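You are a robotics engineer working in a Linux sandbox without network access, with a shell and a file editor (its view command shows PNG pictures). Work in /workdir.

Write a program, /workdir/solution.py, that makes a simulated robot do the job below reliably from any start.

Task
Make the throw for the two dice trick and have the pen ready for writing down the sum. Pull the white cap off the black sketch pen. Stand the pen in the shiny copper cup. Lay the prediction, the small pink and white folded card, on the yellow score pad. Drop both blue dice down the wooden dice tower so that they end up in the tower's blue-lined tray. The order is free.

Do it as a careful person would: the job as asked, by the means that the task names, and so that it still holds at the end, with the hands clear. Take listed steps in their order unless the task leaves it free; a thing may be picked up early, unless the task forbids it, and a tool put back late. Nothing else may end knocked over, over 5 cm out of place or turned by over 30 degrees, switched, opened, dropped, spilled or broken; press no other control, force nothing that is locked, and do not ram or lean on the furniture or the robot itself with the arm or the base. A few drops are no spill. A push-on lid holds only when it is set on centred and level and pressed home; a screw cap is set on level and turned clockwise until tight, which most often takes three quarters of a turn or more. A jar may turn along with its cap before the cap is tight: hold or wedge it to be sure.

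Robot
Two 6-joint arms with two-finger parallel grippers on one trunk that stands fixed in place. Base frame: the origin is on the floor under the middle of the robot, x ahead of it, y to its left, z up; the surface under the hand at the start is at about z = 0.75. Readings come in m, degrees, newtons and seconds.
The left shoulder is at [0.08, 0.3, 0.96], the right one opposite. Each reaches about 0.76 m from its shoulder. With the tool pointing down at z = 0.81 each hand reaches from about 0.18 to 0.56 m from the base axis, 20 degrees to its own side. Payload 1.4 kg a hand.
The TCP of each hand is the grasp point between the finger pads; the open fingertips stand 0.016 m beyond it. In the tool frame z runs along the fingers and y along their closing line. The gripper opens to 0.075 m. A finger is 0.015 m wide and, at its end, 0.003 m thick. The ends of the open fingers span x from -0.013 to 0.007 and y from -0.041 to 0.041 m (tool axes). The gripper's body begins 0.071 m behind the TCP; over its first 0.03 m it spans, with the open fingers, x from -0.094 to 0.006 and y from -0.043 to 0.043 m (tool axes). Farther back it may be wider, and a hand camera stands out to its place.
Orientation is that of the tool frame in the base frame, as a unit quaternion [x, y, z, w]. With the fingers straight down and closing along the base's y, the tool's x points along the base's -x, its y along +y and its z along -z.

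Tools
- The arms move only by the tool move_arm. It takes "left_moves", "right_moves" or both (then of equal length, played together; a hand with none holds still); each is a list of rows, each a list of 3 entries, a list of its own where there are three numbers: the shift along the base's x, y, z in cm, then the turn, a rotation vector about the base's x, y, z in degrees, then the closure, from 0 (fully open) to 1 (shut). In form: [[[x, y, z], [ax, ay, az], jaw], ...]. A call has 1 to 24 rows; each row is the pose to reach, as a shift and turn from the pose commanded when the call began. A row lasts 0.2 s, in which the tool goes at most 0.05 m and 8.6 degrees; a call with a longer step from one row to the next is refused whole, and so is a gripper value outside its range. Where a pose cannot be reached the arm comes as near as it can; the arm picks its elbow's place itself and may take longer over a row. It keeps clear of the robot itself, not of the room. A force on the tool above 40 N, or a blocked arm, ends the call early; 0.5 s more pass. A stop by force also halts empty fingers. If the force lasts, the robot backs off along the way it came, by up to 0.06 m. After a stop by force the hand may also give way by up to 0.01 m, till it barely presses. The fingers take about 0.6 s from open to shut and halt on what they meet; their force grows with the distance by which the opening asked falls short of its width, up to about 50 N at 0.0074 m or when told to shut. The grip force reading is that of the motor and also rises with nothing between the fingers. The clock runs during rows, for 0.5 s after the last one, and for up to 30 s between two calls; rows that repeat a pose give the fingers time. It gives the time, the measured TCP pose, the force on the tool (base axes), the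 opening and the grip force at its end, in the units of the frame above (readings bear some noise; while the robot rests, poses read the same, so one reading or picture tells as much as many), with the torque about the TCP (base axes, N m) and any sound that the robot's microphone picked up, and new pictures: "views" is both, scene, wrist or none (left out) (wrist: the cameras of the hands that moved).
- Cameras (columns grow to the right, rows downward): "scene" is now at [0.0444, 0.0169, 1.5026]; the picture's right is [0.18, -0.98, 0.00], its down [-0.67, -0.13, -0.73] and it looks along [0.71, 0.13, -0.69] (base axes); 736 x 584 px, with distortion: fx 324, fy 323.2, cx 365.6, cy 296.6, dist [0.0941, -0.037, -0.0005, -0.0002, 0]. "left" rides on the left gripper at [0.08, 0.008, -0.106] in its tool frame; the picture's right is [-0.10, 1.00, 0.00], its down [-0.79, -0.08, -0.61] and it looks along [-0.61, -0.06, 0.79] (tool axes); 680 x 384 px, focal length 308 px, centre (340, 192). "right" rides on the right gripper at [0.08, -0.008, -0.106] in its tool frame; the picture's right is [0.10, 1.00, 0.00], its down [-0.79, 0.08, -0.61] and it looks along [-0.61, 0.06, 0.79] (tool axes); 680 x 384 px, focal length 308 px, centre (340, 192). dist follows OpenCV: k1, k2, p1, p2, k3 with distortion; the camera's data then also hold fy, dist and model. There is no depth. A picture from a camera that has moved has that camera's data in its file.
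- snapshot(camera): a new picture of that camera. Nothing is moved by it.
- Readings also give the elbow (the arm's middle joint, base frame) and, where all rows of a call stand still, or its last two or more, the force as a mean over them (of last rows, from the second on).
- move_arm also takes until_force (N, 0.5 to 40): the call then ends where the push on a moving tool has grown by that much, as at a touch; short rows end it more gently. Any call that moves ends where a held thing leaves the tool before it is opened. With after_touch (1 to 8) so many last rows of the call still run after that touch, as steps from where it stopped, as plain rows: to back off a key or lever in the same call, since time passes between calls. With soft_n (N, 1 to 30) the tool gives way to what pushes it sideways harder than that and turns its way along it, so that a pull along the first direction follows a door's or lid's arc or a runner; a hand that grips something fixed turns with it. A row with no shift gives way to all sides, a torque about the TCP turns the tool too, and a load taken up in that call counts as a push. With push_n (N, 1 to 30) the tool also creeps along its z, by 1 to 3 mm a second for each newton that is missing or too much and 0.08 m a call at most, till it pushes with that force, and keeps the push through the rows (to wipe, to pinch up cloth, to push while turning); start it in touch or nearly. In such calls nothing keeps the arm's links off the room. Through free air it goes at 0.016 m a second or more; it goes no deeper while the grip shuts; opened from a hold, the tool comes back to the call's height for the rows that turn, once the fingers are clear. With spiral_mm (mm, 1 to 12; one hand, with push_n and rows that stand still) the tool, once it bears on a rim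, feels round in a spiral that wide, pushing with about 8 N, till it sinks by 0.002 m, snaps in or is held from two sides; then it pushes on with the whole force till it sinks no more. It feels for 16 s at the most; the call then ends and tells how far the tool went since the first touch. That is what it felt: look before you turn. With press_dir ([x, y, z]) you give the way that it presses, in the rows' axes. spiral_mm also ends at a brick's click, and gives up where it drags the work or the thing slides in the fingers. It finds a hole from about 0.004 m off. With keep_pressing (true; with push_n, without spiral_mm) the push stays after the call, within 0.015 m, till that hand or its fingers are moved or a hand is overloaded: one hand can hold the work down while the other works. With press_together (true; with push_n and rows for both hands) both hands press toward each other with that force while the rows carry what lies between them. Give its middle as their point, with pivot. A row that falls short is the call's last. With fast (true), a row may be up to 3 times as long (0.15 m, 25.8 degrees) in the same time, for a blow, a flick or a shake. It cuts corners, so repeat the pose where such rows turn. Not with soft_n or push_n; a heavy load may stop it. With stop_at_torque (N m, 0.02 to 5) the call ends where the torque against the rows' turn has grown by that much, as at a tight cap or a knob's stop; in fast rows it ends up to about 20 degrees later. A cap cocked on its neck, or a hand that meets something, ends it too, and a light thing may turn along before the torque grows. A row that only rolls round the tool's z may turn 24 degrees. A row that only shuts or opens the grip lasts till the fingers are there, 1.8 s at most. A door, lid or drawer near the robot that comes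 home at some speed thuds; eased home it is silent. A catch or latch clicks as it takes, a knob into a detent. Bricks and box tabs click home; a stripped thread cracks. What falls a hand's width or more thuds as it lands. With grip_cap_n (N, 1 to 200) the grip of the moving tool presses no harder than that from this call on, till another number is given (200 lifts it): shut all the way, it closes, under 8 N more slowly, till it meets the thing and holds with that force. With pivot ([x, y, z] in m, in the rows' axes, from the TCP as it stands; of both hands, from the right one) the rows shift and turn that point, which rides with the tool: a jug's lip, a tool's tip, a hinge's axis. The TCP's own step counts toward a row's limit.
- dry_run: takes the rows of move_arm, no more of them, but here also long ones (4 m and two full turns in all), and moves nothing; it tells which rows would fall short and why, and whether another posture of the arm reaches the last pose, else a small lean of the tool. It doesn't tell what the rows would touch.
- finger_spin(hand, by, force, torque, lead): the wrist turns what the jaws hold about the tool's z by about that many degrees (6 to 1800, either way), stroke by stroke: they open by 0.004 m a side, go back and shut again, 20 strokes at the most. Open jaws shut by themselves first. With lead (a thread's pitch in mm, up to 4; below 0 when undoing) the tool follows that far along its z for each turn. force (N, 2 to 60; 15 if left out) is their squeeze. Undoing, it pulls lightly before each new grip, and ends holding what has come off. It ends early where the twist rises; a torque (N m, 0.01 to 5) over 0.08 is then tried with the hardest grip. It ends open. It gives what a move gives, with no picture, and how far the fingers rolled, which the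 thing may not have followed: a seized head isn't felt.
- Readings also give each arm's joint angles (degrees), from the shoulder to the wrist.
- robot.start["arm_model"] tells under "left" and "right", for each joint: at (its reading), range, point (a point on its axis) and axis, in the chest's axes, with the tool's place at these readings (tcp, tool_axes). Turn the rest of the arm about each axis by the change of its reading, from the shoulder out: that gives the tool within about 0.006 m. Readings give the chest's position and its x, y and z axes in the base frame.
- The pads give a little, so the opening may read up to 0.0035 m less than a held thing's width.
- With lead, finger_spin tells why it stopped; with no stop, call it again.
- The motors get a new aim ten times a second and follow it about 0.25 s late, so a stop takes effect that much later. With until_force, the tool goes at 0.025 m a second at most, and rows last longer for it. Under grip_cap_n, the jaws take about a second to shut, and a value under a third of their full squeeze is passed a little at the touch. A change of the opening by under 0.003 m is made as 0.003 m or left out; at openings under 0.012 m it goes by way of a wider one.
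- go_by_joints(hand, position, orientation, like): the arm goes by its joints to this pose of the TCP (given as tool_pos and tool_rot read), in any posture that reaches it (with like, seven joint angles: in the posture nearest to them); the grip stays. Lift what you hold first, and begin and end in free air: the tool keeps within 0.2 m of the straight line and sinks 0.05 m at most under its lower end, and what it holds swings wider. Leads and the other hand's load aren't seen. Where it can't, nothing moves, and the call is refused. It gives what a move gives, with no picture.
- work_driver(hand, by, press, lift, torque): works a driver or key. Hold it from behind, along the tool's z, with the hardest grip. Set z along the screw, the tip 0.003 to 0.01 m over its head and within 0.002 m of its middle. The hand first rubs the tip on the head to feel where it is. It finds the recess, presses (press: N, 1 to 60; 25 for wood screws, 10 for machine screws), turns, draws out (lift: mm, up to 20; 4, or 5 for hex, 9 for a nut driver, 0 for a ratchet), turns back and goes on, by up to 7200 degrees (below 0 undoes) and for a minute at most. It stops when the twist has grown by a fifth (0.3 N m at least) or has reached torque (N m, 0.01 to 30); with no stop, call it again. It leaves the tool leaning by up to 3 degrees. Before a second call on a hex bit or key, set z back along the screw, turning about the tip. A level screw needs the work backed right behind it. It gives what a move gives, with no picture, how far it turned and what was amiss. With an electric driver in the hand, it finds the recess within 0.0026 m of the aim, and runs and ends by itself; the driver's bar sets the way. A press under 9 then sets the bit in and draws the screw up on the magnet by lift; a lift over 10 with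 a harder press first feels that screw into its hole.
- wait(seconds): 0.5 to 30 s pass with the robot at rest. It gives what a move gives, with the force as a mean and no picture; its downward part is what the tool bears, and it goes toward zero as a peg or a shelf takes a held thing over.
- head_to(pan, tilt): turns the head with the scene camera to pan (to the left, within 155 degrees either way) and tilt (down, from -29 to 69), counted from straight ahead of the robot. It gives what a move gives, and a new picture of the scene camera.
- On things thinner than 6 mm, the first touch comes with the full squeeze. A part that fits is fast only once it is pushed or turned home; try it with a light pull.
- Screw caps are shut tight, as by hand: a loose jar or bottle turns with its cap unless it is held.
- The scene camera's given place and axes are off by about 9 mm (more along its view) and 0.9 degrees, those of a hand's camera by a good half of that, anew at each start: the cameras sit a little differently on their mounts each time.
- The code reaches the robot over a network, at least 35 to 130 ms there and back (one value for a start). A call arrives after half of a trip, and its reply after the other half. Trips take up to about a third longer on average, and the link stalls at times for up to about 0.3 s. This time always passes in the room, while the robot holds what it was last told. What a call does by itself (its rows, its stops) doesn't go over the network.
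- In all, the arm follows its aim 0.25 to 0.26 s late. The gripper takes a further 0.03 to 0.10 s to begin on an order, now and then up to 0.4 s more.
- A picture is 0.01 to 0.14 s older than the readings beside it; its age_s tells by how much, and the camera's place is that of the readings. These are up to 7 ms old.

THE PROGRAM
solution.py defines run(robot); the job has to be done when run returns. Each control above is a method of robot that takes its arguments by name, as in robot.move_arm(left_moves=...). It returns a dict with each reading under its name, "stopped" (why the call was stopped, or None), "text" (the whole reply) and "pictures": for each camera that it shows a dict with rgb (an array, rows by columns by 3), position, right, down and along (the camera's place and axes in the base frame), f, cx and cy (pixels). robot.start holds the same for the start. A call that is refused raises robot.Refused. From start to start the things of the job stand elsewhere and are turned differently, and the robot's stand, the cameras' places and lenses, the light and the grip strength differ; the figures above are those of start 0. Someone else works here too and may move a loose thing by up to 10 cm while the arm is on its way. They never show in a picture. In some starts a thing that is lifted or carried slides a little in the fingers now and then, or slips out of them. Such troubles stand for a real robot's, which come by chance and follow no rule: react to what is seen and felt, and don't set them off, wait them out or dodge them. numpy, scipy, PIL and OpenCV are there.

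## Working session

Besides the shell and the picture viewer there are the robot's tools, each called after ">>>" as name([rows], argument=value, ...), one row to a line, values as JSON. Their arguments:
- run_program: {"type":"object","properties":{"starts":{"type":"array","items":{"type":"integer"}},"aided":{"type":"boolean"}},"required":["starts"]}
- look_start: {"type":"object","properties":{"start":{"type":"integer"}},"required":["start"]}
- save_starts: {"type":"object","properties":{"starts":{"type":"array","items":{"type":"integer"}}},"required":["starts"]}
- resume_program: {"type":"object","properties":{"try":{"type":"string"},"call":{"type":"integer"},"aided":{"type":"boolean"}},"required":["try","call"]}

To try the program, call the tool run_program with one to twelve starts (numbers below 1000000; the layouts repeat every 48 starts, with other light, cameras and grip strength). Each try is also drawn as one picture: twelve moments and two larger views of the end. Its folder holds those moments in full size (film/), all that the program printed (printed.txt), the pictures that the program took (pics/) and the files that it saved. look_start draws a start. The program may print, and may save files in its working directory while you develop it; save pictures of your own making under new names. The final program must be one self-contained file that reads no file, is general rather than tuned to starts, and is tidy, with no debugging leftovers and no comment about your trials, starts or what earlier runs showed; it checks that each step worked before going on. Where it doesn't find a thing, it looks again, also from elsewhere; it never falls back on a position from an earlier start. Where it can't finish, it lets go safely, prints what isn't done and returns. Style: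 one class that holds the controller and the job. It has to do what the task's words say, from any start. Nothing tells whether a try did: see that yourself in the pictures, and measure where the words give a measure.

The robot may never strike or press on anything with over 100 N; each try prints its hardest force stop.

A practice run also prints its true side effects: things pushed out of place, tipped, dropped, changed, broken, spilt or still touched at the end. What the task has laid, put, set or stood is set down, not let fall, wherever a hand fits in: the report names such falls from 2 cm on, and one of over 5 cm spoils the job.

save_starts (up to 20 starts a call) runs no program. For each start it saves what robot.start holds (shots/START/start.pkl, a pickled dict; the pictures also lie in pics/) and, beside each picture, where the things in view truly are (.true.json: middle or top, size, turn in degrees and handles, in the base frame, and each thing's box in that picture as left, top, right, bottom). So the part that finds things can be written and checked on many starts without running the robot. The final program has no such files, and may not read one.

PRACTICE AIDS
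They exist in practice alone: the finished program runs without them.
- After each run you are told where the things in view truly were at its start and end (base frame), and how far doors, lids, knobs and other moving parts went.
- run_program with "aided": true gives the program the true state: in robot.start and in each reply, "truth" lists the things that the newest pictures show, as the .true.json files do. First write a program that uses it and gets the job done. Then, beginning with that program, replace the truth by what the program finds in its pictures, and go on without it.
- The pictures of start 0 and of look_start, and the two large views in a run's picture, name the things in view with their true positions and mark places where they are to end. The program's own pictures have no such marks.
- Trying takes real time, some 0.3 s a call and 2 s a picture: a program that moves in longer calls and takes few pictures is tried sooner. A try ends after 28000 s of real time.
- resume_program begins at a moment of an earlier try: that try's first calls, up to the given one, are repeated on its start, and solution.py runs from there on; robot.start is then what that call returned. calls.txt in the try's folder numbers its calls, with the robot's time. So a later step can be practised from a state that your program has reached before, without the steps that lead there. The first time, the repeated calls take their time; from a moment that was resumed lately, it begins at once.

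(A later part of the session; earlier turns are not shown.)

```bash
cd /workdir; cat src/d_things.py
```

```text
# ---------------------------------------------------------------------------- things

def block(half, low, high, middle=(0.0, 0.0)):
    return box((-half[0], -half[1], low), (half[0], half[1], high)) + [*middle, 0.0]


def rod(start, end, radius):
    """A round rod that lies along x."""
    return np.vstack([ring(radius, x, 8)[:, ::-1] for x in (start, end)]) + CAP_RADIUS * UP


HINGE = np.array([(-CARD_HALF[0], -CARD_HALF[1], 0.001), (CARD_HALF[0], -CARD_HALF[1], 0.001)])
CARD = [block(CARD_HALF, 0, 0.001),
        np.vstack([HINGE, HINGE + LEAF_LENGTH * rot_x(LEAF_SLOPE)[:, 1], HINGE + 0.026 * rot_x(45)[:, 1]])]
CUBE = block((DIE / 2, DIE / 2), 0, DIE)
TOWER = [block((SHAFT_HALF, SHAFT_HALF), 0, SHAFT_HEIGHT, (0, SHAFT_MIDDLE)), block(TRAY_HALF, 0, TRAY_HEIGHT)]
LINING = block((TRAY_HALF[0] - TRAY_WALL, 0.07), 0.018, 0.018, (0, -0.055))
CUP = np.vstack([ring(CUP_FOOT, 0), ring(CUP_RIM, CUP_HEIGHT)])
PAD = block((PAD_HALF[0], PAD_HALF[1] + PAD_BINDING), 0, PAD_HEIGHT)
BARREL, PLUG = rod(0, PEN_LENGTH, PEN_RADIUS), rod(0, 0.005, PEN_RADIUS)
CAP = rod(-CAP_LENGTH / 2, CAP_LENGTH / 2, CAP_RADIUS)
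CAP_ON = rod(BARREL_END, BARREL_END + CAP_LENGTH, CAP_RADIUS)
PEN = np.vstack([BARREL[:8], CAP_ON[8:]])

# body: its convex solids. parts: solids, colour and weight of what is matched in pictures. period: the turn
# after which it looks the same. mark: what stands out best. least: the likeness from which it counts as found.
Kind = namedtuple("Kind", "body parts period mark shade least")
KINDS = {
    "tower": Kind(TOWER, [(TOWER, "tower", 0.8), ([LINING], "lining", 0.2)], 360, TOWER[0], "wood", 0.45),
    "cup": Kind([CUP], [([ring(CUP_RIM, CUP_HEIGHT)], "copper", 1)], 0, block((0.03, 0.03), CUP_HEIGHT, CUP_HEIGHT),
                "copper", 0.5),
    "pad": Kind([PAD], [([block(PAD_HALF, 0, PAD_HEIGHT)], "white", 1)], 180, block((0.06, 0.06), 0, 0), "white", 0.65),
    "die": Kind([CUBE], [([CUBE], "blue", 1)], 90, block((DIE / 2, DIE / 2), DIE / 2, DIE / 2), "blue", 0.45),
    "pen": Kind([PEN], [([PEN], "thin", 0.6), ([CAP_ON], "ivory", 0.4)], 360, PEN, "thin", 0.45),
    "barrel": Kind([BARREL], [([BARREL], "thin", 0.8), ([PLUG], "ivory", 0.2)], 360, BARREL, "thin", 0.45),
    "card": Kind(CARD, [(CARD, "pale", 1)], 360, block((0.017, 0.017), 0.01, 0.01), "pale", 0.58),
    "cap": Kind([CAP], [([CAP], "ivory", 1)], 180, CAP, "ivory", 0.55),
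}
DICE = ("first die", "second die")


def kind_of(name):
    return KINDS[name.split()[-1]]


def body_of(name, place):
    return [placed(place, solid) for solid in kind_of(name).body]


def middle_of(name, place):
    return placed(place, kind_of(name).mark.mean(axis=0))


def bounds(name, place):
    """Blocks that cover a thing."""
    if name == "cup":
        return [(placed(place, CUP_HEIGHT / 2 * UP), place[1], CUP_HEIGHT / 2 * UP, CUP_RIM)]
    return [(placed(place, (solid.min(axis=0) + solid.max(axis=0)) / 2), place[1], np.ptp(solid, axis=0) / 2, 0.0)
            for solid in kind_of(name).body]


def ground(view, name):
    """A channel of a view as it would be with nothing on the table."""
    if name not in view["grounds"]:
        bare = bare_table(view)
        small = [cv2.resize(image, None, fx=0.125, fy=0.125, interpolation=cv2.INTER_AREA)
                 for image in (view[name] * bare, bare)]
        total, weight = (cv2.GaussianBlur(image, (0, 0), 3) + 0.02 * cv2.GaussianBlur(image, (0, 0), 12) +
                         1e-4 * (image.mean() + 1e-3) for image in small)
        view["grounds"][name] = cv2.resize(total / weight, bare.shape[::-1])
    return view["grounds"][name]


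def off_median(image):
    """How far each pixel, of values from -1 to 7, lies above the median of its neighbourhood."""
    small = cv2.resize(image, None, fx=0.5, fy=0.5, interpolation=cv2.INTER_AREA)
    median = cv2.medianBlur(np.uint8(np.clip(32 * small + 32.5, 0, 255)), 27)
    return image - cv2.resize(median.astype(np.float32) / 32 - 1, image.shape[::-1])


def colour(view, name):
    """How well each pixel has a named colour, from 0 to 1."""
    red, warm, light = view["red"], view["warm"], view["light"]
    halo = cv2.getStructuringElement(cv2.MORPH_ELLIPSE, (2 * view["zoom"] + 1,) * 2)
    recipes = {
        "grey": lambda: ramp(red / ground(view, "red"), 0.85, 0.5) * ramp(red + warm, -0.6, -0.3),
        "gain": lambda: light / ground(view, "light"),
        "pale": lambda: cv2.erode(colour(view, "grey") * ramp(colour(view, "gain"), 0.9, 1.3), halo),
        "white": lambda: cv2.erode(colour(view, "grey") * ramp(colour(view, "gain"), 1.3, 1.9), halo),
        "thin": lambda: np.maximum(ramp(off_median(red), -0.08, -0.22), ramp(np.abs(off_median(np.log(light))), 0.25, 0.5)),
        "ivory": lambda: cv2.erode(ramp(off_median(np.log(light)), 0.25, 0.6) * ramp(red, 0.4, 0.25), halo),
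        "lining": lambda: ramp(red + warm, 0.1, -0.3),
        "blue": lambda: cv2.morphologyEx(colour(view, "lining"), cv2.MORPH_CLOSE, np.ones((5, 5))),
        "copper": lambda: ramp(red + warm - ground(view, "red") - ground(view, "warm"), 0.2, 0.55) * ramp(red, 0.4, 0.6),
        "wood": lambda: ramp(warm - red - ground(view, "warm") + ground(view, "red"), 0.1, 0.25) * ramp(red, 0.06, 0.14),
        "tower": lambda: np.maximum(colour(view, "wood"), ramp(red + warm, 0.3, 0.0) * ramp(colour(view, "gain"), 2, 1.5)),
    }
    if name not in view["colours"]:
        view["colours"][name] = recipes[name]().astype(np.float32)
    return view["colours"][name]


def evidence(view, solids, name, unsure=()):
    """A colour's vote and the share that can be seen, within the outlines of convex solids and round them."""
    outlines = [project(view, solid) for solid in solids]
    corners = np.vstack(outlines)
    band = int(np.clip(0.25 * np.sqrt(cv2.contourArea(cv2.convexHull(corners.astype(np.float32)))), 4, 18))
    low, high = corners.min(axis=0).astype(int) - band - 1, corners.max(axis=0).astype(int) + band + 2
    start, end = np.maximum(low, 0), np.minimum(high, view["valid"].shape[::-1])
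    if (end <= start).any() or (high - low).max() > 1200:
        return np.zeros((2, 2))
    inside, around = np.zeros((2, *(high - low)[::-1]), np.uint8)
    for outline in outlines:
        hull = cv2.convexHull(np.rint((outline - low) * 16).astype(np.int32))
        cv2.fillConvexPoly(inside, hull, 255, cv2.LINE_AA, 4)
        cv2.polylines(around, [hull], True, 255, 2 * band, cv2.LINE_AA, 4)
    around = cv2.subtract(around, inside)
    for solid in unsure:
        cv2.fillConvexPoly(around, cv2.convexHull(np.rint(project(view, solid) - low).astype(np.int32)), 0)
    window = np.s_[start[1]:end[1], start[0]:end[0]]
    crop = np.s_[start[1] - low[1]:end[1] - low[1], start[0] - low[0]:end[0] - low[0]]
    valid = view["valid"][window]
    vote = (colour(view, name)[window] - 0.5) * valid
    return np.array([[np.vdot(image, mask[crop].astype(np.float32)) / (cv2.sumElems(mask)[0] + 1) for image in (vote, valid)]
                     for mask in (inside, around)])


def likeness(name, place, views):
    """From 0 to 1: how well a thing's colours fill its outlines, and end at them."""
    unsure, total = body_of(name, place) if name == "cup" else [], 0.0
    for solids, shade, weight in kind_of(name).parts:
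        votes, seen = sum(evidence(view, [placed(place, solid) for solid in solids], shade, unsure) for view in views).T
        fill, spill = votes / np.maximum(seen, 0.5)
        total += weight * (0.5 + fill) * (0.5 - spill) ** 2
    return total


def share_seen(name, place, views):
    return max(evidence(view, body_of(name, place), "gain")[0, 1] for view in views)


def fit_place(name, views, middle, headings=None, level=TABLE):
    """The best likeness and place of a thing whose mark lies near a point."""
    kind = kind_of(name)
    size, centre = np.ptp(kind.mark, axis=0)[:2], kind.mark.mean(axis=0)
    steps = np.r_[size / 4, np.clip(12 * size.min() / size.max(), 3, 12) * (kind.period > 0)]

    def improve(place, steps, rounds):
        def varied(values):
            return chain(place, lying(centre + [*values[:2], 0] - rot_z(values[2]) @ centre, values[2], 0.0))

        quality, values = climb(lambda values: likeness(name, varied(values), views), np.zeros(3), steps, rounds)
        return quality, varied(values)

    headings = np.arange(0, max(kind.period, 1), 30) if headings is None else headings
    rough = [improve(lying(middle - rot_z(heading) @ centre, heading, level), steps * [1, 1, 0], 2) for heading in headings]
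    return max((improve(place, steps, 5) for _, place in sorted(rough, key=first)[-3:]), key=first)


def find(name, views, region, count=3):
    """Likenesses and places of what looks like a thing in a region of the map."""
    kind = kind_of(name)
    half = np.ptp(kind.mark, axis=0)[:2] / 2 / MAP_CELL
    reach = int(1.8 * half.max()) + 4
    grid = np.stack(np.mgrid[-reach:reach + 1, -reach:reach + 1], axis=-1)
    turns = [0] if half[0] == half[1] else np.arange(0, 180, 25 * half[1] / half[0] + 4)
    low, high = TABLE + kind.mark[:, 2].min(), TABLE + kind.mark[:, 2].max()
    flat = np.mean([np.minimum(to_map(view, shade * view["valid"], low), 1 - to_map(view, (1 - shade) * view["valid"], high))
                    for view in views for shade in [colour(view, kind.shade)]], axis=0)
    answers = []
    for turn in turns:
        beyond = (np.abs(grid @ rot_z(turn)[:2, :2]) - half).max(axis=-1)
        inside, around = beyond < 0, (beyond > 1) & (beyond < 3 + 0.6 * half.min())
        answers.append(cv2.filter2D(flat, -1, (inside / inside.sum() - around / around.sum()).astype(np.float32)))
    best, found = np.max(answers, axis=0) * region, []
    while len(found) < count and best.max() > 0.12:
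        cell = np.unravel_index(best.argmax(), best.shape)
        turn, middle = turns[np.argmax([answer[cell] for answer in answers])], map_points([cell])[0]
        found.append(fit_place(name, views, middle, np.arange(turn, turn + kind.period, 180) if len(turns) > 1 else None))
        best[map_range(middle) < 0.008 + 1.4 * half.max() * MAP_CELL] = 0
    return found


# ---------------------------------------------------------------------------- grasps

def pinch(point, heading, tilt, floor=None):
    """The pose of the TCP, in a thing's frame, with the fingertips round a point and `floor` above its underside."""
    axes = tool_axes(heading, tilt)
    position = np.array(point, float) - axes @ (PINCH_IN_AIR if floor is None else PINCH)
    if floor is not None:
        position[2] = floor - (FINGERTIP @ axes.T)[:, 2].min()
    return position, axes


# Costs and grasps. The card is taken by the faces of its raised leaf, the pen with the fingertips on the table.
TILTS = (0, 15, 30, 42, 52)
DIE_GRASPS = [((wrap(heading, 90) / 20) ** 2 + tilt / 60, pinch((0, 0, DIE / 2), heading, tilt, 0.002))
              for heading in range(0, 360, 15) for tilt in TILTS if heading % 90 != 45]
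CARD_GRASPS = [(abs(tilt) / 60, pinch((0, -0.004, 0.018), heading, tilt, 0.007))
               for heading in (0, 180) for tilt in (-30, -15) + TILTS]
PEN_GRASPS = [(tilt / 60, pinch((0.06, 0, PEN_RADIUS), heading, tilt, -0.002)) for heading in (0, 180) for tilt in TILTS]
BUTT_GRASPS = [(abs(tilt - 40) / 20, pinch((0.024, 0, PEN_RADIUS), 0, tilt, -0.002)) for tilt in (35, 40, 48)]
CAP_GRASP = pinch((BARREL_END + 0.021, 0, CAP_RADIUS), 180, 52)
TIP_GRASP = pinch((BARREL_END - 0.012, 0, CAP_RADIUS), 180, 55)
NO_LOAD = np.zeros((0, 4))
OPENINGS = {"die": 0.05, "card": 0.06, "pen": 0.036, "barrel": 0.036, "cap": 0.03}
HELD_WIDTHS = {"die": (0.012, 0.027), "card": (-1.0, 0.004), "pen": (0.003, 0.011), "barrel": (0.003, 0.011),
               "cap": (0.004, 0.013)}
RAKE_TIP = np.array([0.012, 0.0, -0.005])
PULL = 0.07


def opening_for(name):
    return OPENINGS[name.split()[-1]]


def load_spheres(name, grasp):
    """Spheres that mark out a held thing, in the tool frame."""
    points = np.vstack(kind_of(name).body)
    corners = box(points.min(axis=0), points.max(axis=0))
    centres = placed(undo(grasp), np.vstack([corners, (corners + corners.mean(axis=0)) / 2]))
    return np.c_[centres, np.full(len(centres), 0.001)]


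def hardship(hand, pose, clearance, rise):
    """How awkward it is to come down onto a pose; infinite where it can't be done."""
    postures = []
    for step in {0.0, rise}:
        postures.append(solve(hand, *raised(pose, step)))
        if postures[-1] is None:
            return np.inf
    gap, slack = min(map(clearance, postures)), np.minimum(postures - JOINT_LOW, JOINT_HIGH - postures).min()
    return np.inf if gap < 0.002 else 3 * ramp(gap, 0.025, 0.0) ** 2 + ramp(slack, 15, 0)
```

```bash
cd /workdir; cat src/e_core.py
```

```text
class DiceTrick:
    """Controls the robot and does the job."""

    def __init__(self, robot):
        self.robot = robot
        self.reading = robot.start
        self.random = np.random.default_rng(0)
        self.errors = np.zeros(len(ERROR_SIZE))
        self.certainty = np.diag(1 / ERROR_SIZE)
        self.play = {hand: np.zeros(6) for hand in HANDS}
        self.aim = {hand: self.read_joints(hand) for hand in HANDS}
        self.closure = {hand: 0.0 for hand in HANDS}
        self.given_mount = {hand: self.read_mount(hand) for hand in HANDS}
        self.given_head = self.backdrop = self.table = None
        self.work_area = self.room = self.clutter = None
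        self.places, self.held = {}, {}
        self.doubts = []
        self.capped = True
        self.setbacks = 0

    # ------------------------------------------------------------------------ calibration

    def read_joints(self, hand):
        return np.delete(np.array(self.reading[hand + "_joint angles"], float), 2)

    def read_mount(self, hand):
        picture = self.reading["pictures"][hand]
        axes = Rotation.from_quat(self.reading[hand + "_tool_rot"]).as_matrix()
        return ((np.array(picture["position"]) - self.reading[hand + "_tool_pos"]) @ axes,
                np.array([picture["right"], picture["down"], picture["along"]]) @ axes)

    def opening(self, hand):
        return self.reading[hand + "_width"]

    def offsets(self, hand, joints):
        return joint_errors(self.errors[ERROR_PART[hand]], gravity_torques(hand, joints)) + self.play[hand]

    def joints(self, hand):
        read = self.read_joints(hand)
        return read + self.offsets(hand, read)

    def pose(self, hand):
        return forward(hand, self.joints(hand))

    def mount(self, hand):
        """Place and axes of a hand's camera in the tool frame."""
        errors, (at, axes) = self.errors[ERROR_PART[hand]], self.given_mount[hand]
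        return at + errors[15:] @ axes, axes @ rot_vector(errors[12:15]).T

    def camera(self, name):
        """Place and axes of a camera in the base frame."""
        if name == "scene":
            errors, (at, axes) = self.errors[ERROR_PART[name]], self.given_head
            return {"at": at + errors[3:] @ axes, "axes": axes @ rot_vector(errors[:3]).T}
        (position, tool), (at, axes) = self.pose(name), self.mount(name)
        return {"at": position + tool @ at, "axes": axes @ tool.T}

    def refine(self, hand, misfit):
        """Fits the errors, and the present play of one arm, to a measurement and to all earlier ones.

        Returns the square root of the errors' information matrix with the measurement in it.
        """
        before, sizes = self.errors.copy(), np.r_[JOINT_PLAY, ERROR_SIZE]

        def residuals(values):
            self.play[hand], self.errors = np.split(values * sizes, [6])
            play = np.sign(values[:6]) * np.sqrt(4 * np.log1p(values[:6] ** 2 / 4))
            return np.r_[play, self.certainty @ (self.errors - before), misfit()]

        fit = least_squares(residuals, np.r_[np.zeros(6), before] / sizes, method="lm", xtol=1e-4, ftol=1e-4)
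        residuals(fit.x)
        return np.linalg.qr(fit.jac / sizes, mode="r")[6:, 6:]

    def calibrate_mount(self, hand, views):
        """Measures the camera's place on the hand from the clearest picture of the open fingers."""
        given, axes = self.given_mount[hand][0], self.mount(hand)[1]
        shift, quality = max((camera_shift(view["red"], view["lens"], (given, axes)) for view in views), key=lambda fit: fit[1])
        if quality > 0.1:
            seen, noise = axes @ (given + shift), [0.0004, 0.0004, 0.0015]
            self.certainty = self.refine(hand, lambda: (self.mount(hand)[1] @ self.mount(hand)[0] - seen) / noise)

    def register(self, hand, view):
        """Refines the calibration by laying a hand's picture of the table over the head's; tells whether it fits."""
        before = self.errors.copy()
        for reach, tolerance in ((32, 4.0), (6, 1.2)):
            view.update(self.camera(hand))
            self.backdrop.update(self.camera("scene"))
            seen, known = agreeing_matches(*match_patches(table_pattern(view, 0.42), table_pattern(self.backdrop), reach),
                                           tolerance)
            self.errors = before
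            if not len(seen):
                continue
            lines = {hand: (seen - view["at"]) @ view["axes"].T,
                     "scene": (known - self.backdrop["at"]) @ self.backdrop["axes"].T}
            noise = np.sqrt(len(seen) / 10) * (0.0007 + 0.004 * np.linalg.norm(seen - view["at"], axis=1))[:, None]

            def misfit():
                ends = [onto_level(camera["at"], lines[name] @ camera["axes"], TABLE)
                        for name in lines for camera in [self.camera(name)]]
                return ((ends[0] - ends[1])[:, :2] / noise).ravel()

            certainty = self.refine(hand, misfit)
        fits = len(seen) > 0 and length(np.r_[self.certainty @ (self.errors - before), self.play[hand] / JOINT_PLAY]) < 7
        if fits:
            self.certainty = certainty
        else:
            self.errors, self.play[hand] = before, np.zeros(6)
        view.update(self.camera(hand))
        return fits

    def prepare(self):
        """Clears the head's sight of the table and calibrates the cameras and arms against one another."""
        for hand in HANDS:
            self.drive(hand, [solve(hand, np.array([0.27, 0.3 * SIDE[hand], 0.93]), tool_axes(0)), PARKED])
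        self.reading = self.robot.head_to(pan=0, tilt=55)
        self.backdrop = make_view(self.reading["pictures"]["scene"], 2)
        self.given_head = self.backdrop["at"], self.backdrop["axes"]
        self.table = table_points(self.backdrop)
        parked, self.reading = self.reading, self.robot.start
        views = {hand: [self.hand_view(hand)] for hand in HANDS}
        self.reading = parked
        self.survey()
        for hand in HANDS:
            for point in ((0.45, 0.0), (0.65, 0.12 * SIDE[hand])):
                if self.go_to_see(hand, lying(point, 0)[0]):
                    views[hand].append(self.look(hand))
            self.calibrate_mount(hand, views[hand])
        self.backdrop.update(self.camera("scene"))
        self.table = table_points(self.backdrop)

    # ------------------------------------------------------------------------ seeing

    def mask_robot(self, view, own=None):
        """Leaves only that part of a view valid which shows the table, or things in front of it."""
        view["valid"] = paint(np.zeros_like(view["valid"]), view, [self.table], 1)
        for hand in HANDS:
            fingers = [placed(self.pose(hand), solid) for solid in finger_solids(self.opening(hand))]
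            paint(view["valid"], view, fingers + ([] if hand == own else arm_solids(hand, self.joints(hand))), 0, 5)
        return view

    def hand_view(self, hand, calibrate=True):
        """The latest picture of a hand's camera, with its true pose."""
        view = self.mask_robot({**make_view(self.reading["pictures"][hand]), **self.camera(hand)}, hand)
        view["registered"] = calibrate and self.register(hand, view)
        return self.mask_robot(view, hand)

    def look(self, hand, calibrate=True):
        self.send(hand, [self.aim[hand]] * 2, views="wrist")
        return self.hand_view(hand, calibrate)

    def look_ahead(self):
        picture = self.robot.snapshot(camera="scene")["pictures"]["scene"]
        return self.mask_robot({**make_view(picture, 2), **self.camera("scene")})

    def in_hand(self, hand):
        return chain(self.pose(hand), undo(self.held[hand][1]))

    def without_others(self, name, views):
        """The views with every other known thing, but for the flat pad, blanked out."""
        things = {**self.places, **{held[0]: self.in_hand(hand) for hand, held in self.held.items()}}
        solids = [solid for other, place in things.items() if other not in (name, "pad") for solid in body_of(other, place)]
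        return [{**view, "valid": paint(view["valid"].copy(), view, solids, 0, 5)} for view in views]

    def note(self, name, place):
        """Keeps a thing's place; what the head saw there is no unknown clutter."""
        self.places[name] = place
        self.backdrop.update(self.camera("scene"))
        shadow = paint(np.zeros_like(self.backdrop["valid"]), self.backdrop, body_of(name, place), 1, 16)
        self.clutter &= to_map(self.backdrop, shadow) == 0

    def locate(self, name, views):
        """Finds a thing in views, near its last place if it has one; tells whether it did."""
        views, last = self.without_others(name, views), self.places.get(name)
        if last is None:
            fits = find(name, views, self.work_area, 4)
        else:
            middle = middle_of(name, last)
            fits = [(quality - 0.1, place) for quality, place in find(name, views, self.work_area & (map_range(middle) < 0.15), 2)]
            fits.append(fit_place(name, views, middle, heading_of(last[1][:, 0]) + np.arange(0, kind_of(name).period or 1, 90)))
        fits = [(quality - 0.08 * sum(kind is kind_of(name) and length(point - middle_of(name, place)) < 0.03
                                      for kind, point in self.doubts), place) for quality, place in fits]
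        quality, place = max(fits, key=first, default=(0, None))
        if quality > kind_of(name).least:
            self.note(name, place)
        return quality > kind_of(name).least

    def survey(self):
        """Finds all things afresh with the arms out of the way; what the head can't see keeps its place."""
        for hand in HANDS:
            self.park(hand)
        view, known, self.places = self.look_ahead(), self.places, {}
        bare, seen = to_map(view, bare_table(view)) > 0.5, to_map(view, view["valid"]) > 0.5
        taken = cv2.morphologyEx(np.uint8(seen & ~bare), cv2.MORPH_OPEN, np.ones((3, 3))) > 0
        self.room = map_distance(taken | ~seen)
        self.work_area = (map_distance(~seen) > 0.02) & (map_range(np.array([0.35, 0.0])) < 0.57)
        self.clutter = cv2.morphologyEx(cv2.morphologyEx(np.uint8(taken), cv2.MORPH_CLOSE, np.ones((9, 9))),
                                        cv2.MORPH_OPEN, np.ones((7, 7))) > 0
        for name in ("tower", "cup", "pad", *DICE, *(["pen"] if self.capped else ["barrel", "cap"]), "card"):
            if (not self.locate(name, [view]) and name in known and
                    share_seen(name, known[name], self.without_others(name, [view])) < 0.6):
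                self.note(name, known[name])
        return view

    def go_to_see(self, hand, point):
        """Brings a hand's camera to where it has a clear sight of a point, if there is such a place."""
        solids = [solid for solid in self.obstacles() if solid_distance(solid, point[None])[0] > 0]
        options = []
        for swing, tilt, distance in product(range(-75, 76, 25), (-15, 0, 15, 30), (0.26, 0.32, 0.4)):
            heading = bearing_from(hand, point) + swing
            axes = tool_axes(heading, tilt)
            camera = point - distance * axes @ SIGHT
            position = camera - axes @ self.mount(hand)[0]
            hidden = any(solid_distance(solid, np.linspace(point, camera, 12)[1:]).min() < 0.012 for solid in solids)
            if position[2] > TABLE + CUP_HEIGHT + 0.03:
                glare = max(np.sin(np.radians(heading)), 0) * (tilt + 25) / 30
                options.append((8 * distance + abs(tilt) / 30 + abs(swing) / 90 + glare + 3 * hidden, (position, axes)))
        pose = self.easiest(hand, options, self.clearance_test(hand, roomy=True), 0.0)[1]
        if pose is not None:
            self.travel(hand, pose)
        return pose is not None

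    def watch(self, hand, name, calibrate=True):
        """Looks with a hand and the head; renews the place of a thing and of any other that has been moved.

        Tells whether the thing was made out; raises where it is plainly gone.
        """
        views = [self.look(hand, calibrate), self.look_ahead()]

        def is_fainter(other, limit):
            place, clear = self.places[other], self.without_others(other, views)
            return share_seen(other, place, clear) > 0.5 and likeness(other, place, clear) < limit

        for other in list(self.places):
            if other != name and is_fainter(other, 0.3):
                self.locate(other, views)
        found = self.locate(name, views)
        if not found and is_fainter(name, 0.2):
            self.doubt(name)
        return found

    def doubt(self, name):
        self.doubts.append((kind_of(name), middle_of(name, self.places.pop(name))))
        raise RuntimeError(f"the {name} is not where it was seen")

    def has_stayed(self, hand, name):
        """A last look from close by: tells whether a thing is still where the hand is going for it."""
        before = self.places[name]
        self.watch(hand, name, calibrate=False)
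        after = self.places[name]
        turn = wrap(heading_of(after[1][:, 0]) - heading_of(before[1][:, 0]), 180) if name in ("card", "pen", "barrel") else 0
        stayed = length(middle_of(name, after) - middle_of(name, before)) < (0.015 if name != "tower" else 0.02) and abs(turn) < 25
        if stayed:
            self.places[name] = before
        return stayed

    def need(self, *names):
        """Searches with the hands' cameras for things that the head doesn't find."""
        spots = [(x, y) for y in (0.3, 0.05, -0.2, -0.42, 0.48) for x in (0.4, 0.58, 0.75)]
        for spot in spots:
            missing, hand = [name for name in names if name not in self.places], HANDS[spot[1] < 0]
            if not missing:
                return
            if self.go_to_see(hand, lying(spot, 0)[0]):
                view = self.look(hand)
                for name in missing:
                    self.locate(name, [view])
        for name in names:
            if name not in self.places:
                raise RuntimeError(f"the {name} is nowhere to be seen")
```

```bash
cd /workdir; cat src/f_motion.py
```

```text
    # ------------------------------------------------------------------------ motion

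    def obstacles(self, without=()):
        return [solid for name, place in self.places.items() if name not in without for solid in bounds(name, place)]

    def clearance_test(self, hand, opening=None, load=None, without=(), low=False, roomy=False, partner=False):
        """A function of the joint angles that tells how far the arm and its load are from everything else.

        With `low` the fingertips and the load may touch the table; `roomy` keeps an extra distance.
        """
        if load is None:
            load = load_spheres(*self.held[hand]) if hand in self.held else NO_LOAD
        on_hand = np.vstack([hand_spheres(self.opening(hand) if opening is None else opening, self.mount(hand)), load])
        allowed = 0.03 * low * ((np.hypot(on_hand[:, 0], on_hand[:, 2]) < 0.016) | (on_hand[:, 3] < 0.0015))
        solids, clutter = self.obstacles(without) + [TRUNK], map_distance(self.clutter)
        other = HANDS[hand == "left"]
        beside = arm_spheres(other, self.joints(other), hand_spheres(self.opening(other), self.mount(other)))

        def clearance(joints):
            spheres = arm_spheres(hand, joints, on_hand)
            centres, heights = spheres[:, :3], spheres[:, 2] - TABLE
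            gaps = [solid_distance(solid, centres) for solid in solids]
            gaps.append(np.hypot(clutter[map_cells(centres)], np.maximum(heights - CLUTTER_HEIGHT, 0)))
            gaps.append(heights + np.pad(allowed, (0, len(spheres) - len(allowed))))
            if partner:
                gaps.append((cdist(centres, beside[:, :3]) - beside[:, 3]).min(axis=1))
            return float((np.min(gaps, axis=0) - spheres[:, 3]).min()) - 0.02 * roomy

        return clearance

    def easiest(self, hand, options, clearance, rise=HOVER):
        """Of (cost, pose) options, the one that the hand takes most easily from above, with its cost."""
        best = np.inf, None
        varied = [(cost + self.random.uniform(0, 0.4 * self.setbacks), pose) for cost, pose in options]
        for cost, pose in sorted(varied, key=first):
            if cost < best[0]:
                best = min(best, (cost + hardship(hand, pose, clearance, rise), pose), key=first)
        return best

    def route(self, hand, goal):
        """Joint waypoints from here to a goal that keep clear of everything, or None."""
        start, clearance = self.joints(hand), self.clearance_test(hand, partner=True)
        ends = [(forward(hand, joints), clearance(joints)) for joints in (start, goal)]

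        def is_free(joints):
            position = forward(hand, joints)[0]
            need = min(gap - 0.003 + 0.25 * length(position - pose[0]) for pose, gap in ends)
            return clearance(joints) > min(need, 0.03)

        nodes = [start, goal]
        for ((position, axes), _), rise, back in product(ends, (0.04, 0.1), (0.0, 0.05, 0.12)):
            nodes.append(solve(hand, position + rise * UP - back * axes[:, 2], axes))
        for extra in (0, 40, 150):
            for _ in range(extra):
                bearing, out, height, tilt, roll = self.random.uniform([-80, 0.2, 0.9, 0, -90], [50, 0.55, 1.15, 80, 90])
                bearing *= -SIDE[hand]
                position = np.r_[(arm_base(hand) + out * rot_z(bearing)[:, 0])[:2], height]
                nodes.append(solve(hand, position, tool_axes(bearing, tilt, roll * (1 - tilt / 90))))
            nodes = nodes[:2] + [joints for joints in nodes[2:] if joints is not None and is_free(joints)]
            costs, checked = cdist(nodes * JOINT_SWEEP, nodes * JOINT_SWEEP) + 0.02, set()
            while np.isfinite((search := dijkstra(costs, indices=1, return_predecessors=True))[0][0]):
                order = [0]
                while order[-1] != 1:
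                    order.append(search[1][order[-1]])
                for i, j in zip(order, order[1:]):
                    if (i, j) not in checked:
                        steps = np.linspace(nodes[i], nodes[j], int(costs[i, j] / 0.012) + 2)[1:-1]
                        if not all(map(is_free, self.random.permutation(steps))):
                            costs[i, j] = costs[j, i] = 0
                            break
                        checked.add((i, j))
                else:
                    return [nodes[i] for i in order[1:]]
        return None

    def send(self, hand, aims, **options):
        """One call of the robot, with a row for each set of joint aims."""
        position, axes = forward(hand, self.aim[hand])
        rows = [[(100 * (to - position)).tolist(), turn_between(axes, turned).tolist(), self.closure[hand]]
                for to, turned in (forward(hand, aim) for aim in aims)]
        self.reading = self.robot.move_arm(**{hand + "_moves": rows}, **options)
        self.aim[hand] = self.read_joints(hand) if self.reading["stopped"] else aims[-1]
        return self.reading["stopped"]

    def drive(self, hand, waypoints, pace=1.0, **options):
        """Follows true joint waypoints, with a lead against friction; returns why it was stopped, if it was."""
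        path, aims, way = [self.read_joints(hand)], [self.aim[hand]], np.zeros(6)
        for joints in waypoints:
            joints = joints - self.offsets(hand, joints)
            count = int(np.abs(joints - path[-1]).max() / 1.5) + 1
            moving = np.abs(joints - path[-1]) > 0.04
            way = np.where(moving, np.sign(joints - path[-1]), way)
            lead = np.where(moving, way * JOINT_FRICTION, aims[-1] - path[-1])
            path += list(np.linspace(path[-1], joints, count + 1)[1:])
            aims += [joints + lead for joints in path[-count:]]
        poses = [forward(hand, aim) for aim in aims]
        efforts = np.cumsum([0] + [max(length(b[0] - a[0]) / 0.04, length(turn_between(a[1], b[1])) / 7.5,
                                       np.abs(step).max() / 7.0, 1e-6) / pace
                                   for a, b, step in zip(poses, poses[1:], np.diff(aims, axis=0))])
        left = np.r_[0, 0.02, 0.1, 0.35, np.arange(0.9, efforts[-1])]
        stations = efforts[-1] - left[left < efforts[-1]][::-1]
        rows = np.stack([np.interp(stations, efforts, column) for column in np.transpose(aims)], axis=1)
        for part in np.array_split(rows, (len(rows) + 23) // 24):
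            if stopped := self.send(hand, part, **options):
                return stopped
        return None

    def follow(self, hand, waypoints, pace=1.0):
        if stopped := self.drive(hand, waypoints, pace):
            raise RuntimeError(f"the {hand} arm was stopped: {stopped}")

    def glide(self, hand, pose, pace=0.5, settle=False):
        """Moves the TCP straight to a pose; with `settle`, corrects what friction leaves of the way."""
        position, axes = self.pose(hand)
        turn = turn_between(axes, pose[1])
        shares = np.linspace(0, 1, int(length(pose[0] - position) / 0.015) + 2)[1:]
        waypoints = [inverse(hand, position + share * (pose[0] - position), rot_vector(share * turn) @ axes) for share in shares]
        if any(joints is None for joints in waypoints):
            raise RuntimeError(f"the {hand} arm can't reach")
        self.follow(hand, waypoints, pace)
        for _ in range(2 * settle):
            if length(self.pose(hand)[0] - pose[0]) > 0.0018:
                self.follow(hand, waypoints[-1:], pace)

    def cross(self, hand, goal):
        """Goes to joint angles by a free route."""
        waypoints = self.route(hand, goal)
        if waypoints is None:
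            raise RuntimeError(f"the {hand} arm finds no free way")
        self.play[hand] = np.zeros(6)
        self.follow(hand, waypoints)

    def park(self, hand):
        if np.abs(self.joints(hand) - PARKED).max() > 8:
            self.cross(hand, PARKED)

    def travel(self, hand, pose):
        """Goes to a pose of the TCP; the other arm makes room unless it holds something."""
        other = HANDS[hand == "left"]
        if other not in self.held:
            self.park(other)
        goal = solve(hand, *pose)
        if goal is None:
            raise RuntimeError(f"the {hand} arm can't reach")
        self.cross(hand, goal)

    def grip(self, hand, opening):
        """Opens or shuts the fingers and returns the opening that they reach."""
        self.closure[hand] = float(np.clip(1 - opening / FULL_OPENING, 0, 1))
        self.send(hand, [self.aim[hand]] * 2)
        return self.opening(hand)
```

```bash
cd /workdir; cat src/g_skills.py
```

```text
    # ------------------------------------------------------------------------ picking and placing

    def plan_pick(self, name, place, grasps, onward, hands=HANDS):
        """The hand and grasp that take a thing most easily and suit what follows, or None."""
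        options = []
        for hand in hands:
            clearance = self.clearance_test(hand, opening_for(name), NO_LOAD, [name], low=True)
            options += [(cost + self.random.uniform(0, 0.4 * self.setbacks) +
                         hardship(hand, chain(place, grasp), clearance, HOVER), hand, grasp) for cost, grasp in grasps]
        lowest, plan = np.inf, None
        for cost, hand, grasp in sorted(options, key=first):
            if cost < lowest and (total := cost + onward(hand, grasp)[0]) < lowest:
                lowest, plan = total, (hand, grasp)
        return plan

    def inspect(self, name):
        """Takes a close look at a thing."""
        point = middle_of(name, self.places[name])
        for hand in sorted(HANDS, key=lambda hand: range_from(hand, point)):
            if self.go_to_see(hand, point):
                if not self.watch(hand, name):
                    self.doubt(name)
                return

    def close_on(self, hand, name, pose):
        """Comes down the last bit onto a pose, shuts the fingers and checks what they hold."""
        self.glide(hand, pose, 0.25)
        least, most = HELD_WIDTHS[name.split()[-1]]
        if not least <= self.grip(hand, 0.0) <= most:
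            self.grip(hand, opening_for(name))
            self.glide(hand, raised(pose, HOVER))
            raise RuntimeError(f"the {hand} hand missed the {name}")

    def pick_up(self, name, grasps, hand, grasp):
        planned = chain(self.places[name], grasp)
        self.grip(hand, opening_for(name))
        self.travel(hand, raised(planned, HOVER))
        self.watch(hand, name)
        poses = [(cost, chain(self.places[name], other)) for cost, other in grasps if abs(other[1][2, 2] - grasp[1][2, 2]) < 0.01]
        options = [(cost + turn / 15, pose) for cost, pose in poses
                   if (turn := length(turn_between(planned[1], pose[1]))) < 25 and length(pose[0] - planned[0]) < 0.025]
        pose = self.easiest(hand, options, self.clearance_test(hand, without=[name], low=True), 0.03)[1]
        if pose is None:
            raise RuntimeError(f"the {name} has been moved")
        self.glide(hand, raised(pose, 0.04))
        self.glide(hand, raised(pose, 0.015), settle=True)
        if not self.has_stayed(hand, name):
            raise RuntimeError(f"the {name} has been moved")
        self.close_on(hand, name, pose)
        self.held[hand] = name, chain(undo(self.places.pop(name)), pose)
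        self.glide(hand, raised(pose, HOVER))

    def plan_put(self, hand, name, grasp, places, without=()):
        """Of (cost, place) options for a held thing, the easiest: its cost and the pose of the TCP."""
        clearance = self.clearance_test(hand, opening_for(name), load_spheres(name, grasp), [name, *without], low=True,
                                        partner=HANDS[hand == "left"] in self.held)
        return self.easiest(hand, [(cost, chain(place, grasp)) for cost, place in places], clearance)

    def release(self, hand, pose, rise=HOVER):
        """Lowers the held thing till the TCP has a pose, lets go of it and backs off upward."""
        name = self.held[hand][0]
        self.glide(hand, pose, 0.25)
        self.places[name] = self.in_hand(hand)
        del self.held[hand]
        self.grip(hand, opening_for(name))
        self.glide(hand, raised(pose, rise))

    def free_places(self, name, near, headings):
        """Costs and places on the bare table for a thing, the nearer to a point the cheaper."""
        size = np.ptp(np.vstack(kind_of(name).body), axis=0).max() / 2
        spots = map_points(np.argwhere((self.room > size + 0.025)[::12, ::12]) * 12)
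        spots = sorted(spots, key=lambda spot: length(spot[:2] - near[:2]))[:60]
        return [(12 * length(spot[:2] - near[:2]) + ramp(self.room[map_cells(spot)][0], size + 0.07, size),
                 lying(spot - rot_z(heading) @ kind_of(name).mark.mean(axis=0), heading))
                for spot in spots for heading in headings]

    def set_down(self, hand, places):
        """Sets the held thing down at the easiest of (cost, place) options."""
        pose = self.plan_put(hand, *self.held[hand], places)[1]
        if pose is None:
            raise RuntimeError(f"the {hand} hand finds no room for the {self.held[hand][0]}")
        self.travel(hand, raised(pose, HOVER))
        self.look(hand)
        self.glide(hand, raised(pose, 0.015), settle=True)
        self.release(hand, pose)

    def shift(self, name, grasps, headings, is_handy):
        """Moves a thing to a free place from where the job can be done with it."""
        places = []
        for cost, place in sorted(self.free_places(name, np.array([0.4, 0.0]), headings), key=first)[:150]:
            if len(places) < 12 and is_handy(place):
                places.append((cost, place))
        plan = self.plan_pick(name, self.places[name], grasps, lambda hand, grasp: self.plan_put(hand, name, grasp, places))
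        if plan is not None:
            self.pick_up(name, grasps, *plan)
            self.set_down(plan[0], places)
        return plan is not None

    def bring_to(self, hand, target, plan, rise=HOVER):
        """Carries the held thing over a target, which a look from there confirms; returns the pose to release it."""
        for _ in range(4):
            pose, before = plan()[1], middle_of(target, self.places[target])
            if pose is None:
                break
            self.travel(hand, raised(pose, rise))
            self.watch(hand, target)
            moved = middle_of(target, self.places[target]) - before
            if length(moved) < 0.015:
                pose = pose[0] + moved, pose[1]
                self.glide(hand, raised(pose, rise), settle=True)
                self.glide(hand, raised(pose, 0.012), settle=True)
                if self.has_stayed(hand, target):
                    return pose
                self.glide(hand, raised(pose, rise))
        raise RuntimeError(f"the {hand} hand can't get to the {target}")

    # ------------------------------------------------------------------------ the dice

    def plan_drop(self, hand):
        mouth = placed(self.places["tower"], np.array([0.0, SHAFT_MIDDLE, SHAFT_HEIGHT + 0.02]))
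        options = [(abs(swing) / 40 + abs(tilt - 50) / 40, (mouth - axes @ PINCH, axes))
                   for swing, tilt in product((0, -20, 20, -40, 40), range(20, 91, 10))
                   for axes in [tool_axes(bearing_from(hand, mouth) + swing, tilt)]]
        return self.easiest(hand, options, self.clearance_test(hand, 0.04, NO_LOAD), 0.02)

    def rake(self, name):
        """Draws a die that is out of reach nearer, with the shut fingers on its top."""
        top = placed(self.places[name], DIE * UP)
        hand = min(HANDS, key=lambda hand: range_from(hand, top))
        self.grip(hand, 0.0)
        options = [(tilt / 30 + abs(swing) / 20, (top + rot_z(heading) @ RAKE_TIP - axes @ FINGERTIP.mean(axis=0), axes))
                   for swing, tilt, roll in product((0, -15, 15), range(50, 70, 3), (90, -90))
                   for heading in [bearing_from(hand, top) + swing] for axes in [tool_axes(heading, tilt, roll)]]
        pose = self.easiest(hand, options, self.clearance_test(hand, without=[name], low=True), 0.03)[1]
        if pose is None:
            raise RuntimeError(f"no hand reaches the {name}")
        self.travel(hand, raised(pose, 0.03))
        self.watch(hand, name)
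        moved = placed(self.places[name], DIE * UP) - top
        if length(moved) > 0.015:
            raise RuntimeError(f"the {name} has been moved")
        start = pose[0] + moved, pose[1]
        end = start[0] - 0.07 * rot_z(heading_of(pose[1][:, 2]))[:, 0], pose[1]
        self.glide(hand, raised(start, 0.018), settle=True)
        for station in (start, end, raised(end, 0.04)):
            self.glide(hand, station, 0.25)

    def throw_die(self):
        self.need("tower")
        if not any(name in self.places for name in DICE):
            self.need(DICE[0])
        name = min((name for name in DICE if name in self.places), key=lambda name: self.places[name][0][0])
        self.inspect(name)
        drops = {hand: self.plan_drop(hand) for hand in HANDS}

        def plan(place):
            return self.plan_pick(name, place, DIE_GRASPS, lambda hand, _: drops[hand])

        if (found := plan(self.places[name])) is None:
            if not self.shift(name, DIE_GRASPS, range(0, 360, 30), plan):
                self.rake(name)
            return
        hand = found[0]
        self.pick_up(name, DIE_GRASPS, *found)
        self.glide(hand, self.bring_to(hand, "tower", lambda: self.plan_drop(hand), 0.02))
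        del self.held[hand]
        self.grip(hand, 0.04)
        self.robot.wait(seconds=1.5)

    # ------------------------------------------------------------------------ the card

    def plan_laying(self, hand, grasp):
        pad = self.places["pad"][0]
        inward = rot_z(bearing_from(hand, pad))[:, 0]
        level, leaf = TABLE + PAD_HEIGHT + 0.002, grasp[0][1] + CARD_HALF[1]
        places = [(60 * short, lying(pad - short * inward + leaf * rot_z(heading)[:, 1], heading, level))
                  for short in (0.0, 0.01, 0.02) for heading in range(0, 360, 15)]
        return self.plan_put(hand, "card", grasp, places, ["pad"])

    def lay_card(self):
        self.need("pad", "card")
        self.inspect("card")

        def plan(place):
            return self.plan_pick("card", place, CARD_GRASPS, self.plan_laying)

        if (found := plan(self.places["card"])) is None:
            if not self.shift("card", CARD_GRASPS, range(0, 360, 45), plan):
                raise RuntimeError("no hand can take the card")
            return
        hand = found[0]
        self.pick_up("card", CARD_GRASPS, *found)
        self.release(hand, self.bring_to(hand, "pad", lambda: self.plan_laying(hand, self.held[hand][1])))

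    # ------------------------------------------------------------------------ the pen

    def plan_meeting(self, name, grasp):
        """Where the right hand best holds the pen out to the left one: the cost and the pose of its TCP."""
        clearance = self.clearance_test("left", opening_for(name), NO_LOAD, [name])
        pulled = CAP_GRASP[0] + [PULL, 0, 0], CAP_GRASP[1]
        options = []
        for x, y, height, heading in product((0.33, 0.37, 0.41), (-0.08, -0.03), (0.05, 0.085, 0.12), (90, 70, 110)):
            place = lying((x, y), heading, TABLE + height)
            cost = 20 * height + abs(heading - 90) / 40 + 10 * abs(x - 0.37) + ramp(self.room[map_cells(place[0])][0], 0.08, 0)
            cost += sum(hardship("left", chain(place, other), clearance, 0.04) for other in (pulled, TIP_GRASP))
            options.append((cost, chain(place, grasp)))
        return self.easiest("right", options, self.clearance_test("right", 0.01, load_spheres(name, grasp), [name]), 0.04)

    def take_from_right(self, name, grasp):
        """The left hand grips a part of the pen that the right one holds out."""
        self.grip("left", opening_for(name))
        self.travel("left", raised(chain(self.in_hand("right"), grasp), 0.04))
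        self.look("left")
        self.look_ahead()
        pose = chain(self.in_hand("right"), grasp)
        self.glide("left", raised(pose, 0.015), settle=True)
        self.close_on("left", name, pose)
        return pose

    def pull_cap(self, home):
        pose, along = self.take_from_right("cap", CAP_GRASP), self.in_hand("right")[1][:, 0]
        cap = CAP_GRASP[0] - [BARREL_END + CAP_LENGTH / 2, 0, 0], CAP_GRASP[1]
        self.held["left"] = "cap", cap
        self.glide("left", (pose[0] + PULL * along, pose[1]), 0.2)
        self.capped = False
        self.held["right"] = "barrel", self.held["right"][1]
        self.set_down("left", [(cost, raised(place, 0.004)) for cost, place in self.free_places("cap", home, range(0, 360, 20))])

    def plan_standing(self, grasp):
        floor = placed(self.places["cup"], (CUP_FLOOR + 0.008) * UP)
        options = [(abs(lean) / 10, chain((floor - CAP_RADIUS * axes[:, 2], axes), grasp))
                   for heading, lean in product(range(0, 360, 20), (0, 8, -8)) for axes in [rot_z(heading) @ rot_y(lean - 90)]]
        return self.easiest("left", options, self.clearance_test("left", 0.02, NO_LOAD), CUP_HEIGHT + 0.015)

    def stand_pen(self):
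        name = "pen" if self.capped else "barrel"
        self.need("cup", name)
        self.inspect(name)
        home = placed(self.places[name], CAP_ON.mean(axis=0))

        def plan(place):
            return self.plan_pick(name, place, BUTT_GRASPS, lambda *_: (0.0, None), ["right"])

        if (found := plan(self.places[name])) is None:
            if not self.shift(name, PEN_GRASPS, (90, 60), plan):
                raise RuntimeError("no hand can take the pen")
            return
        self.pick_up(name, BUTT_GRASPS, *found)
        pose = self.plan_meeting(*self.held["right"])[1]
        if pose is None:
            raise RuntimeError("the hands have no room to meet")
        self.travel("right", pose)
        self.look("right")
        if self.capped:
            self.pull_cap(home)
        self.take_from_right("barrel", TIP_GRASP)
        self.held = {"left": ("barrel", TIP_GRASP)}
        self.grip("right", opening_for("barrel"))
        self.glide("right", raised(self.pose("right"), 0.04))
        rise = CUP_HEIGHT + 0.015
        self.release("left", self.bring_to("left", "cup", lambda: self.plan_standing(TIP_GRASP), rise), rise)

    # ------------------------------------------------------------------------ the job

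    def clear_up(self):
        """Lifts the hands from wherever a step was broken off, and sets down what they hold."""
        for hand in HANDS:
            pose = self.pose(hand)
            if pose[0][2] < TABLE + HOVER and solve(hand, *raised(pose, 0.04)) is not None:
                self.glide(hand, raised(pose, 0.04))
        for hand, (name, _) in list(self.held.items()):
            places = self.free_places(name, np.array([0.42, 0.05 * SIDE[hand]]), range(0, 360, 30))
            self.set_down(hand, [(cost, raised(place, 0.003)) for cost, place in places])
```

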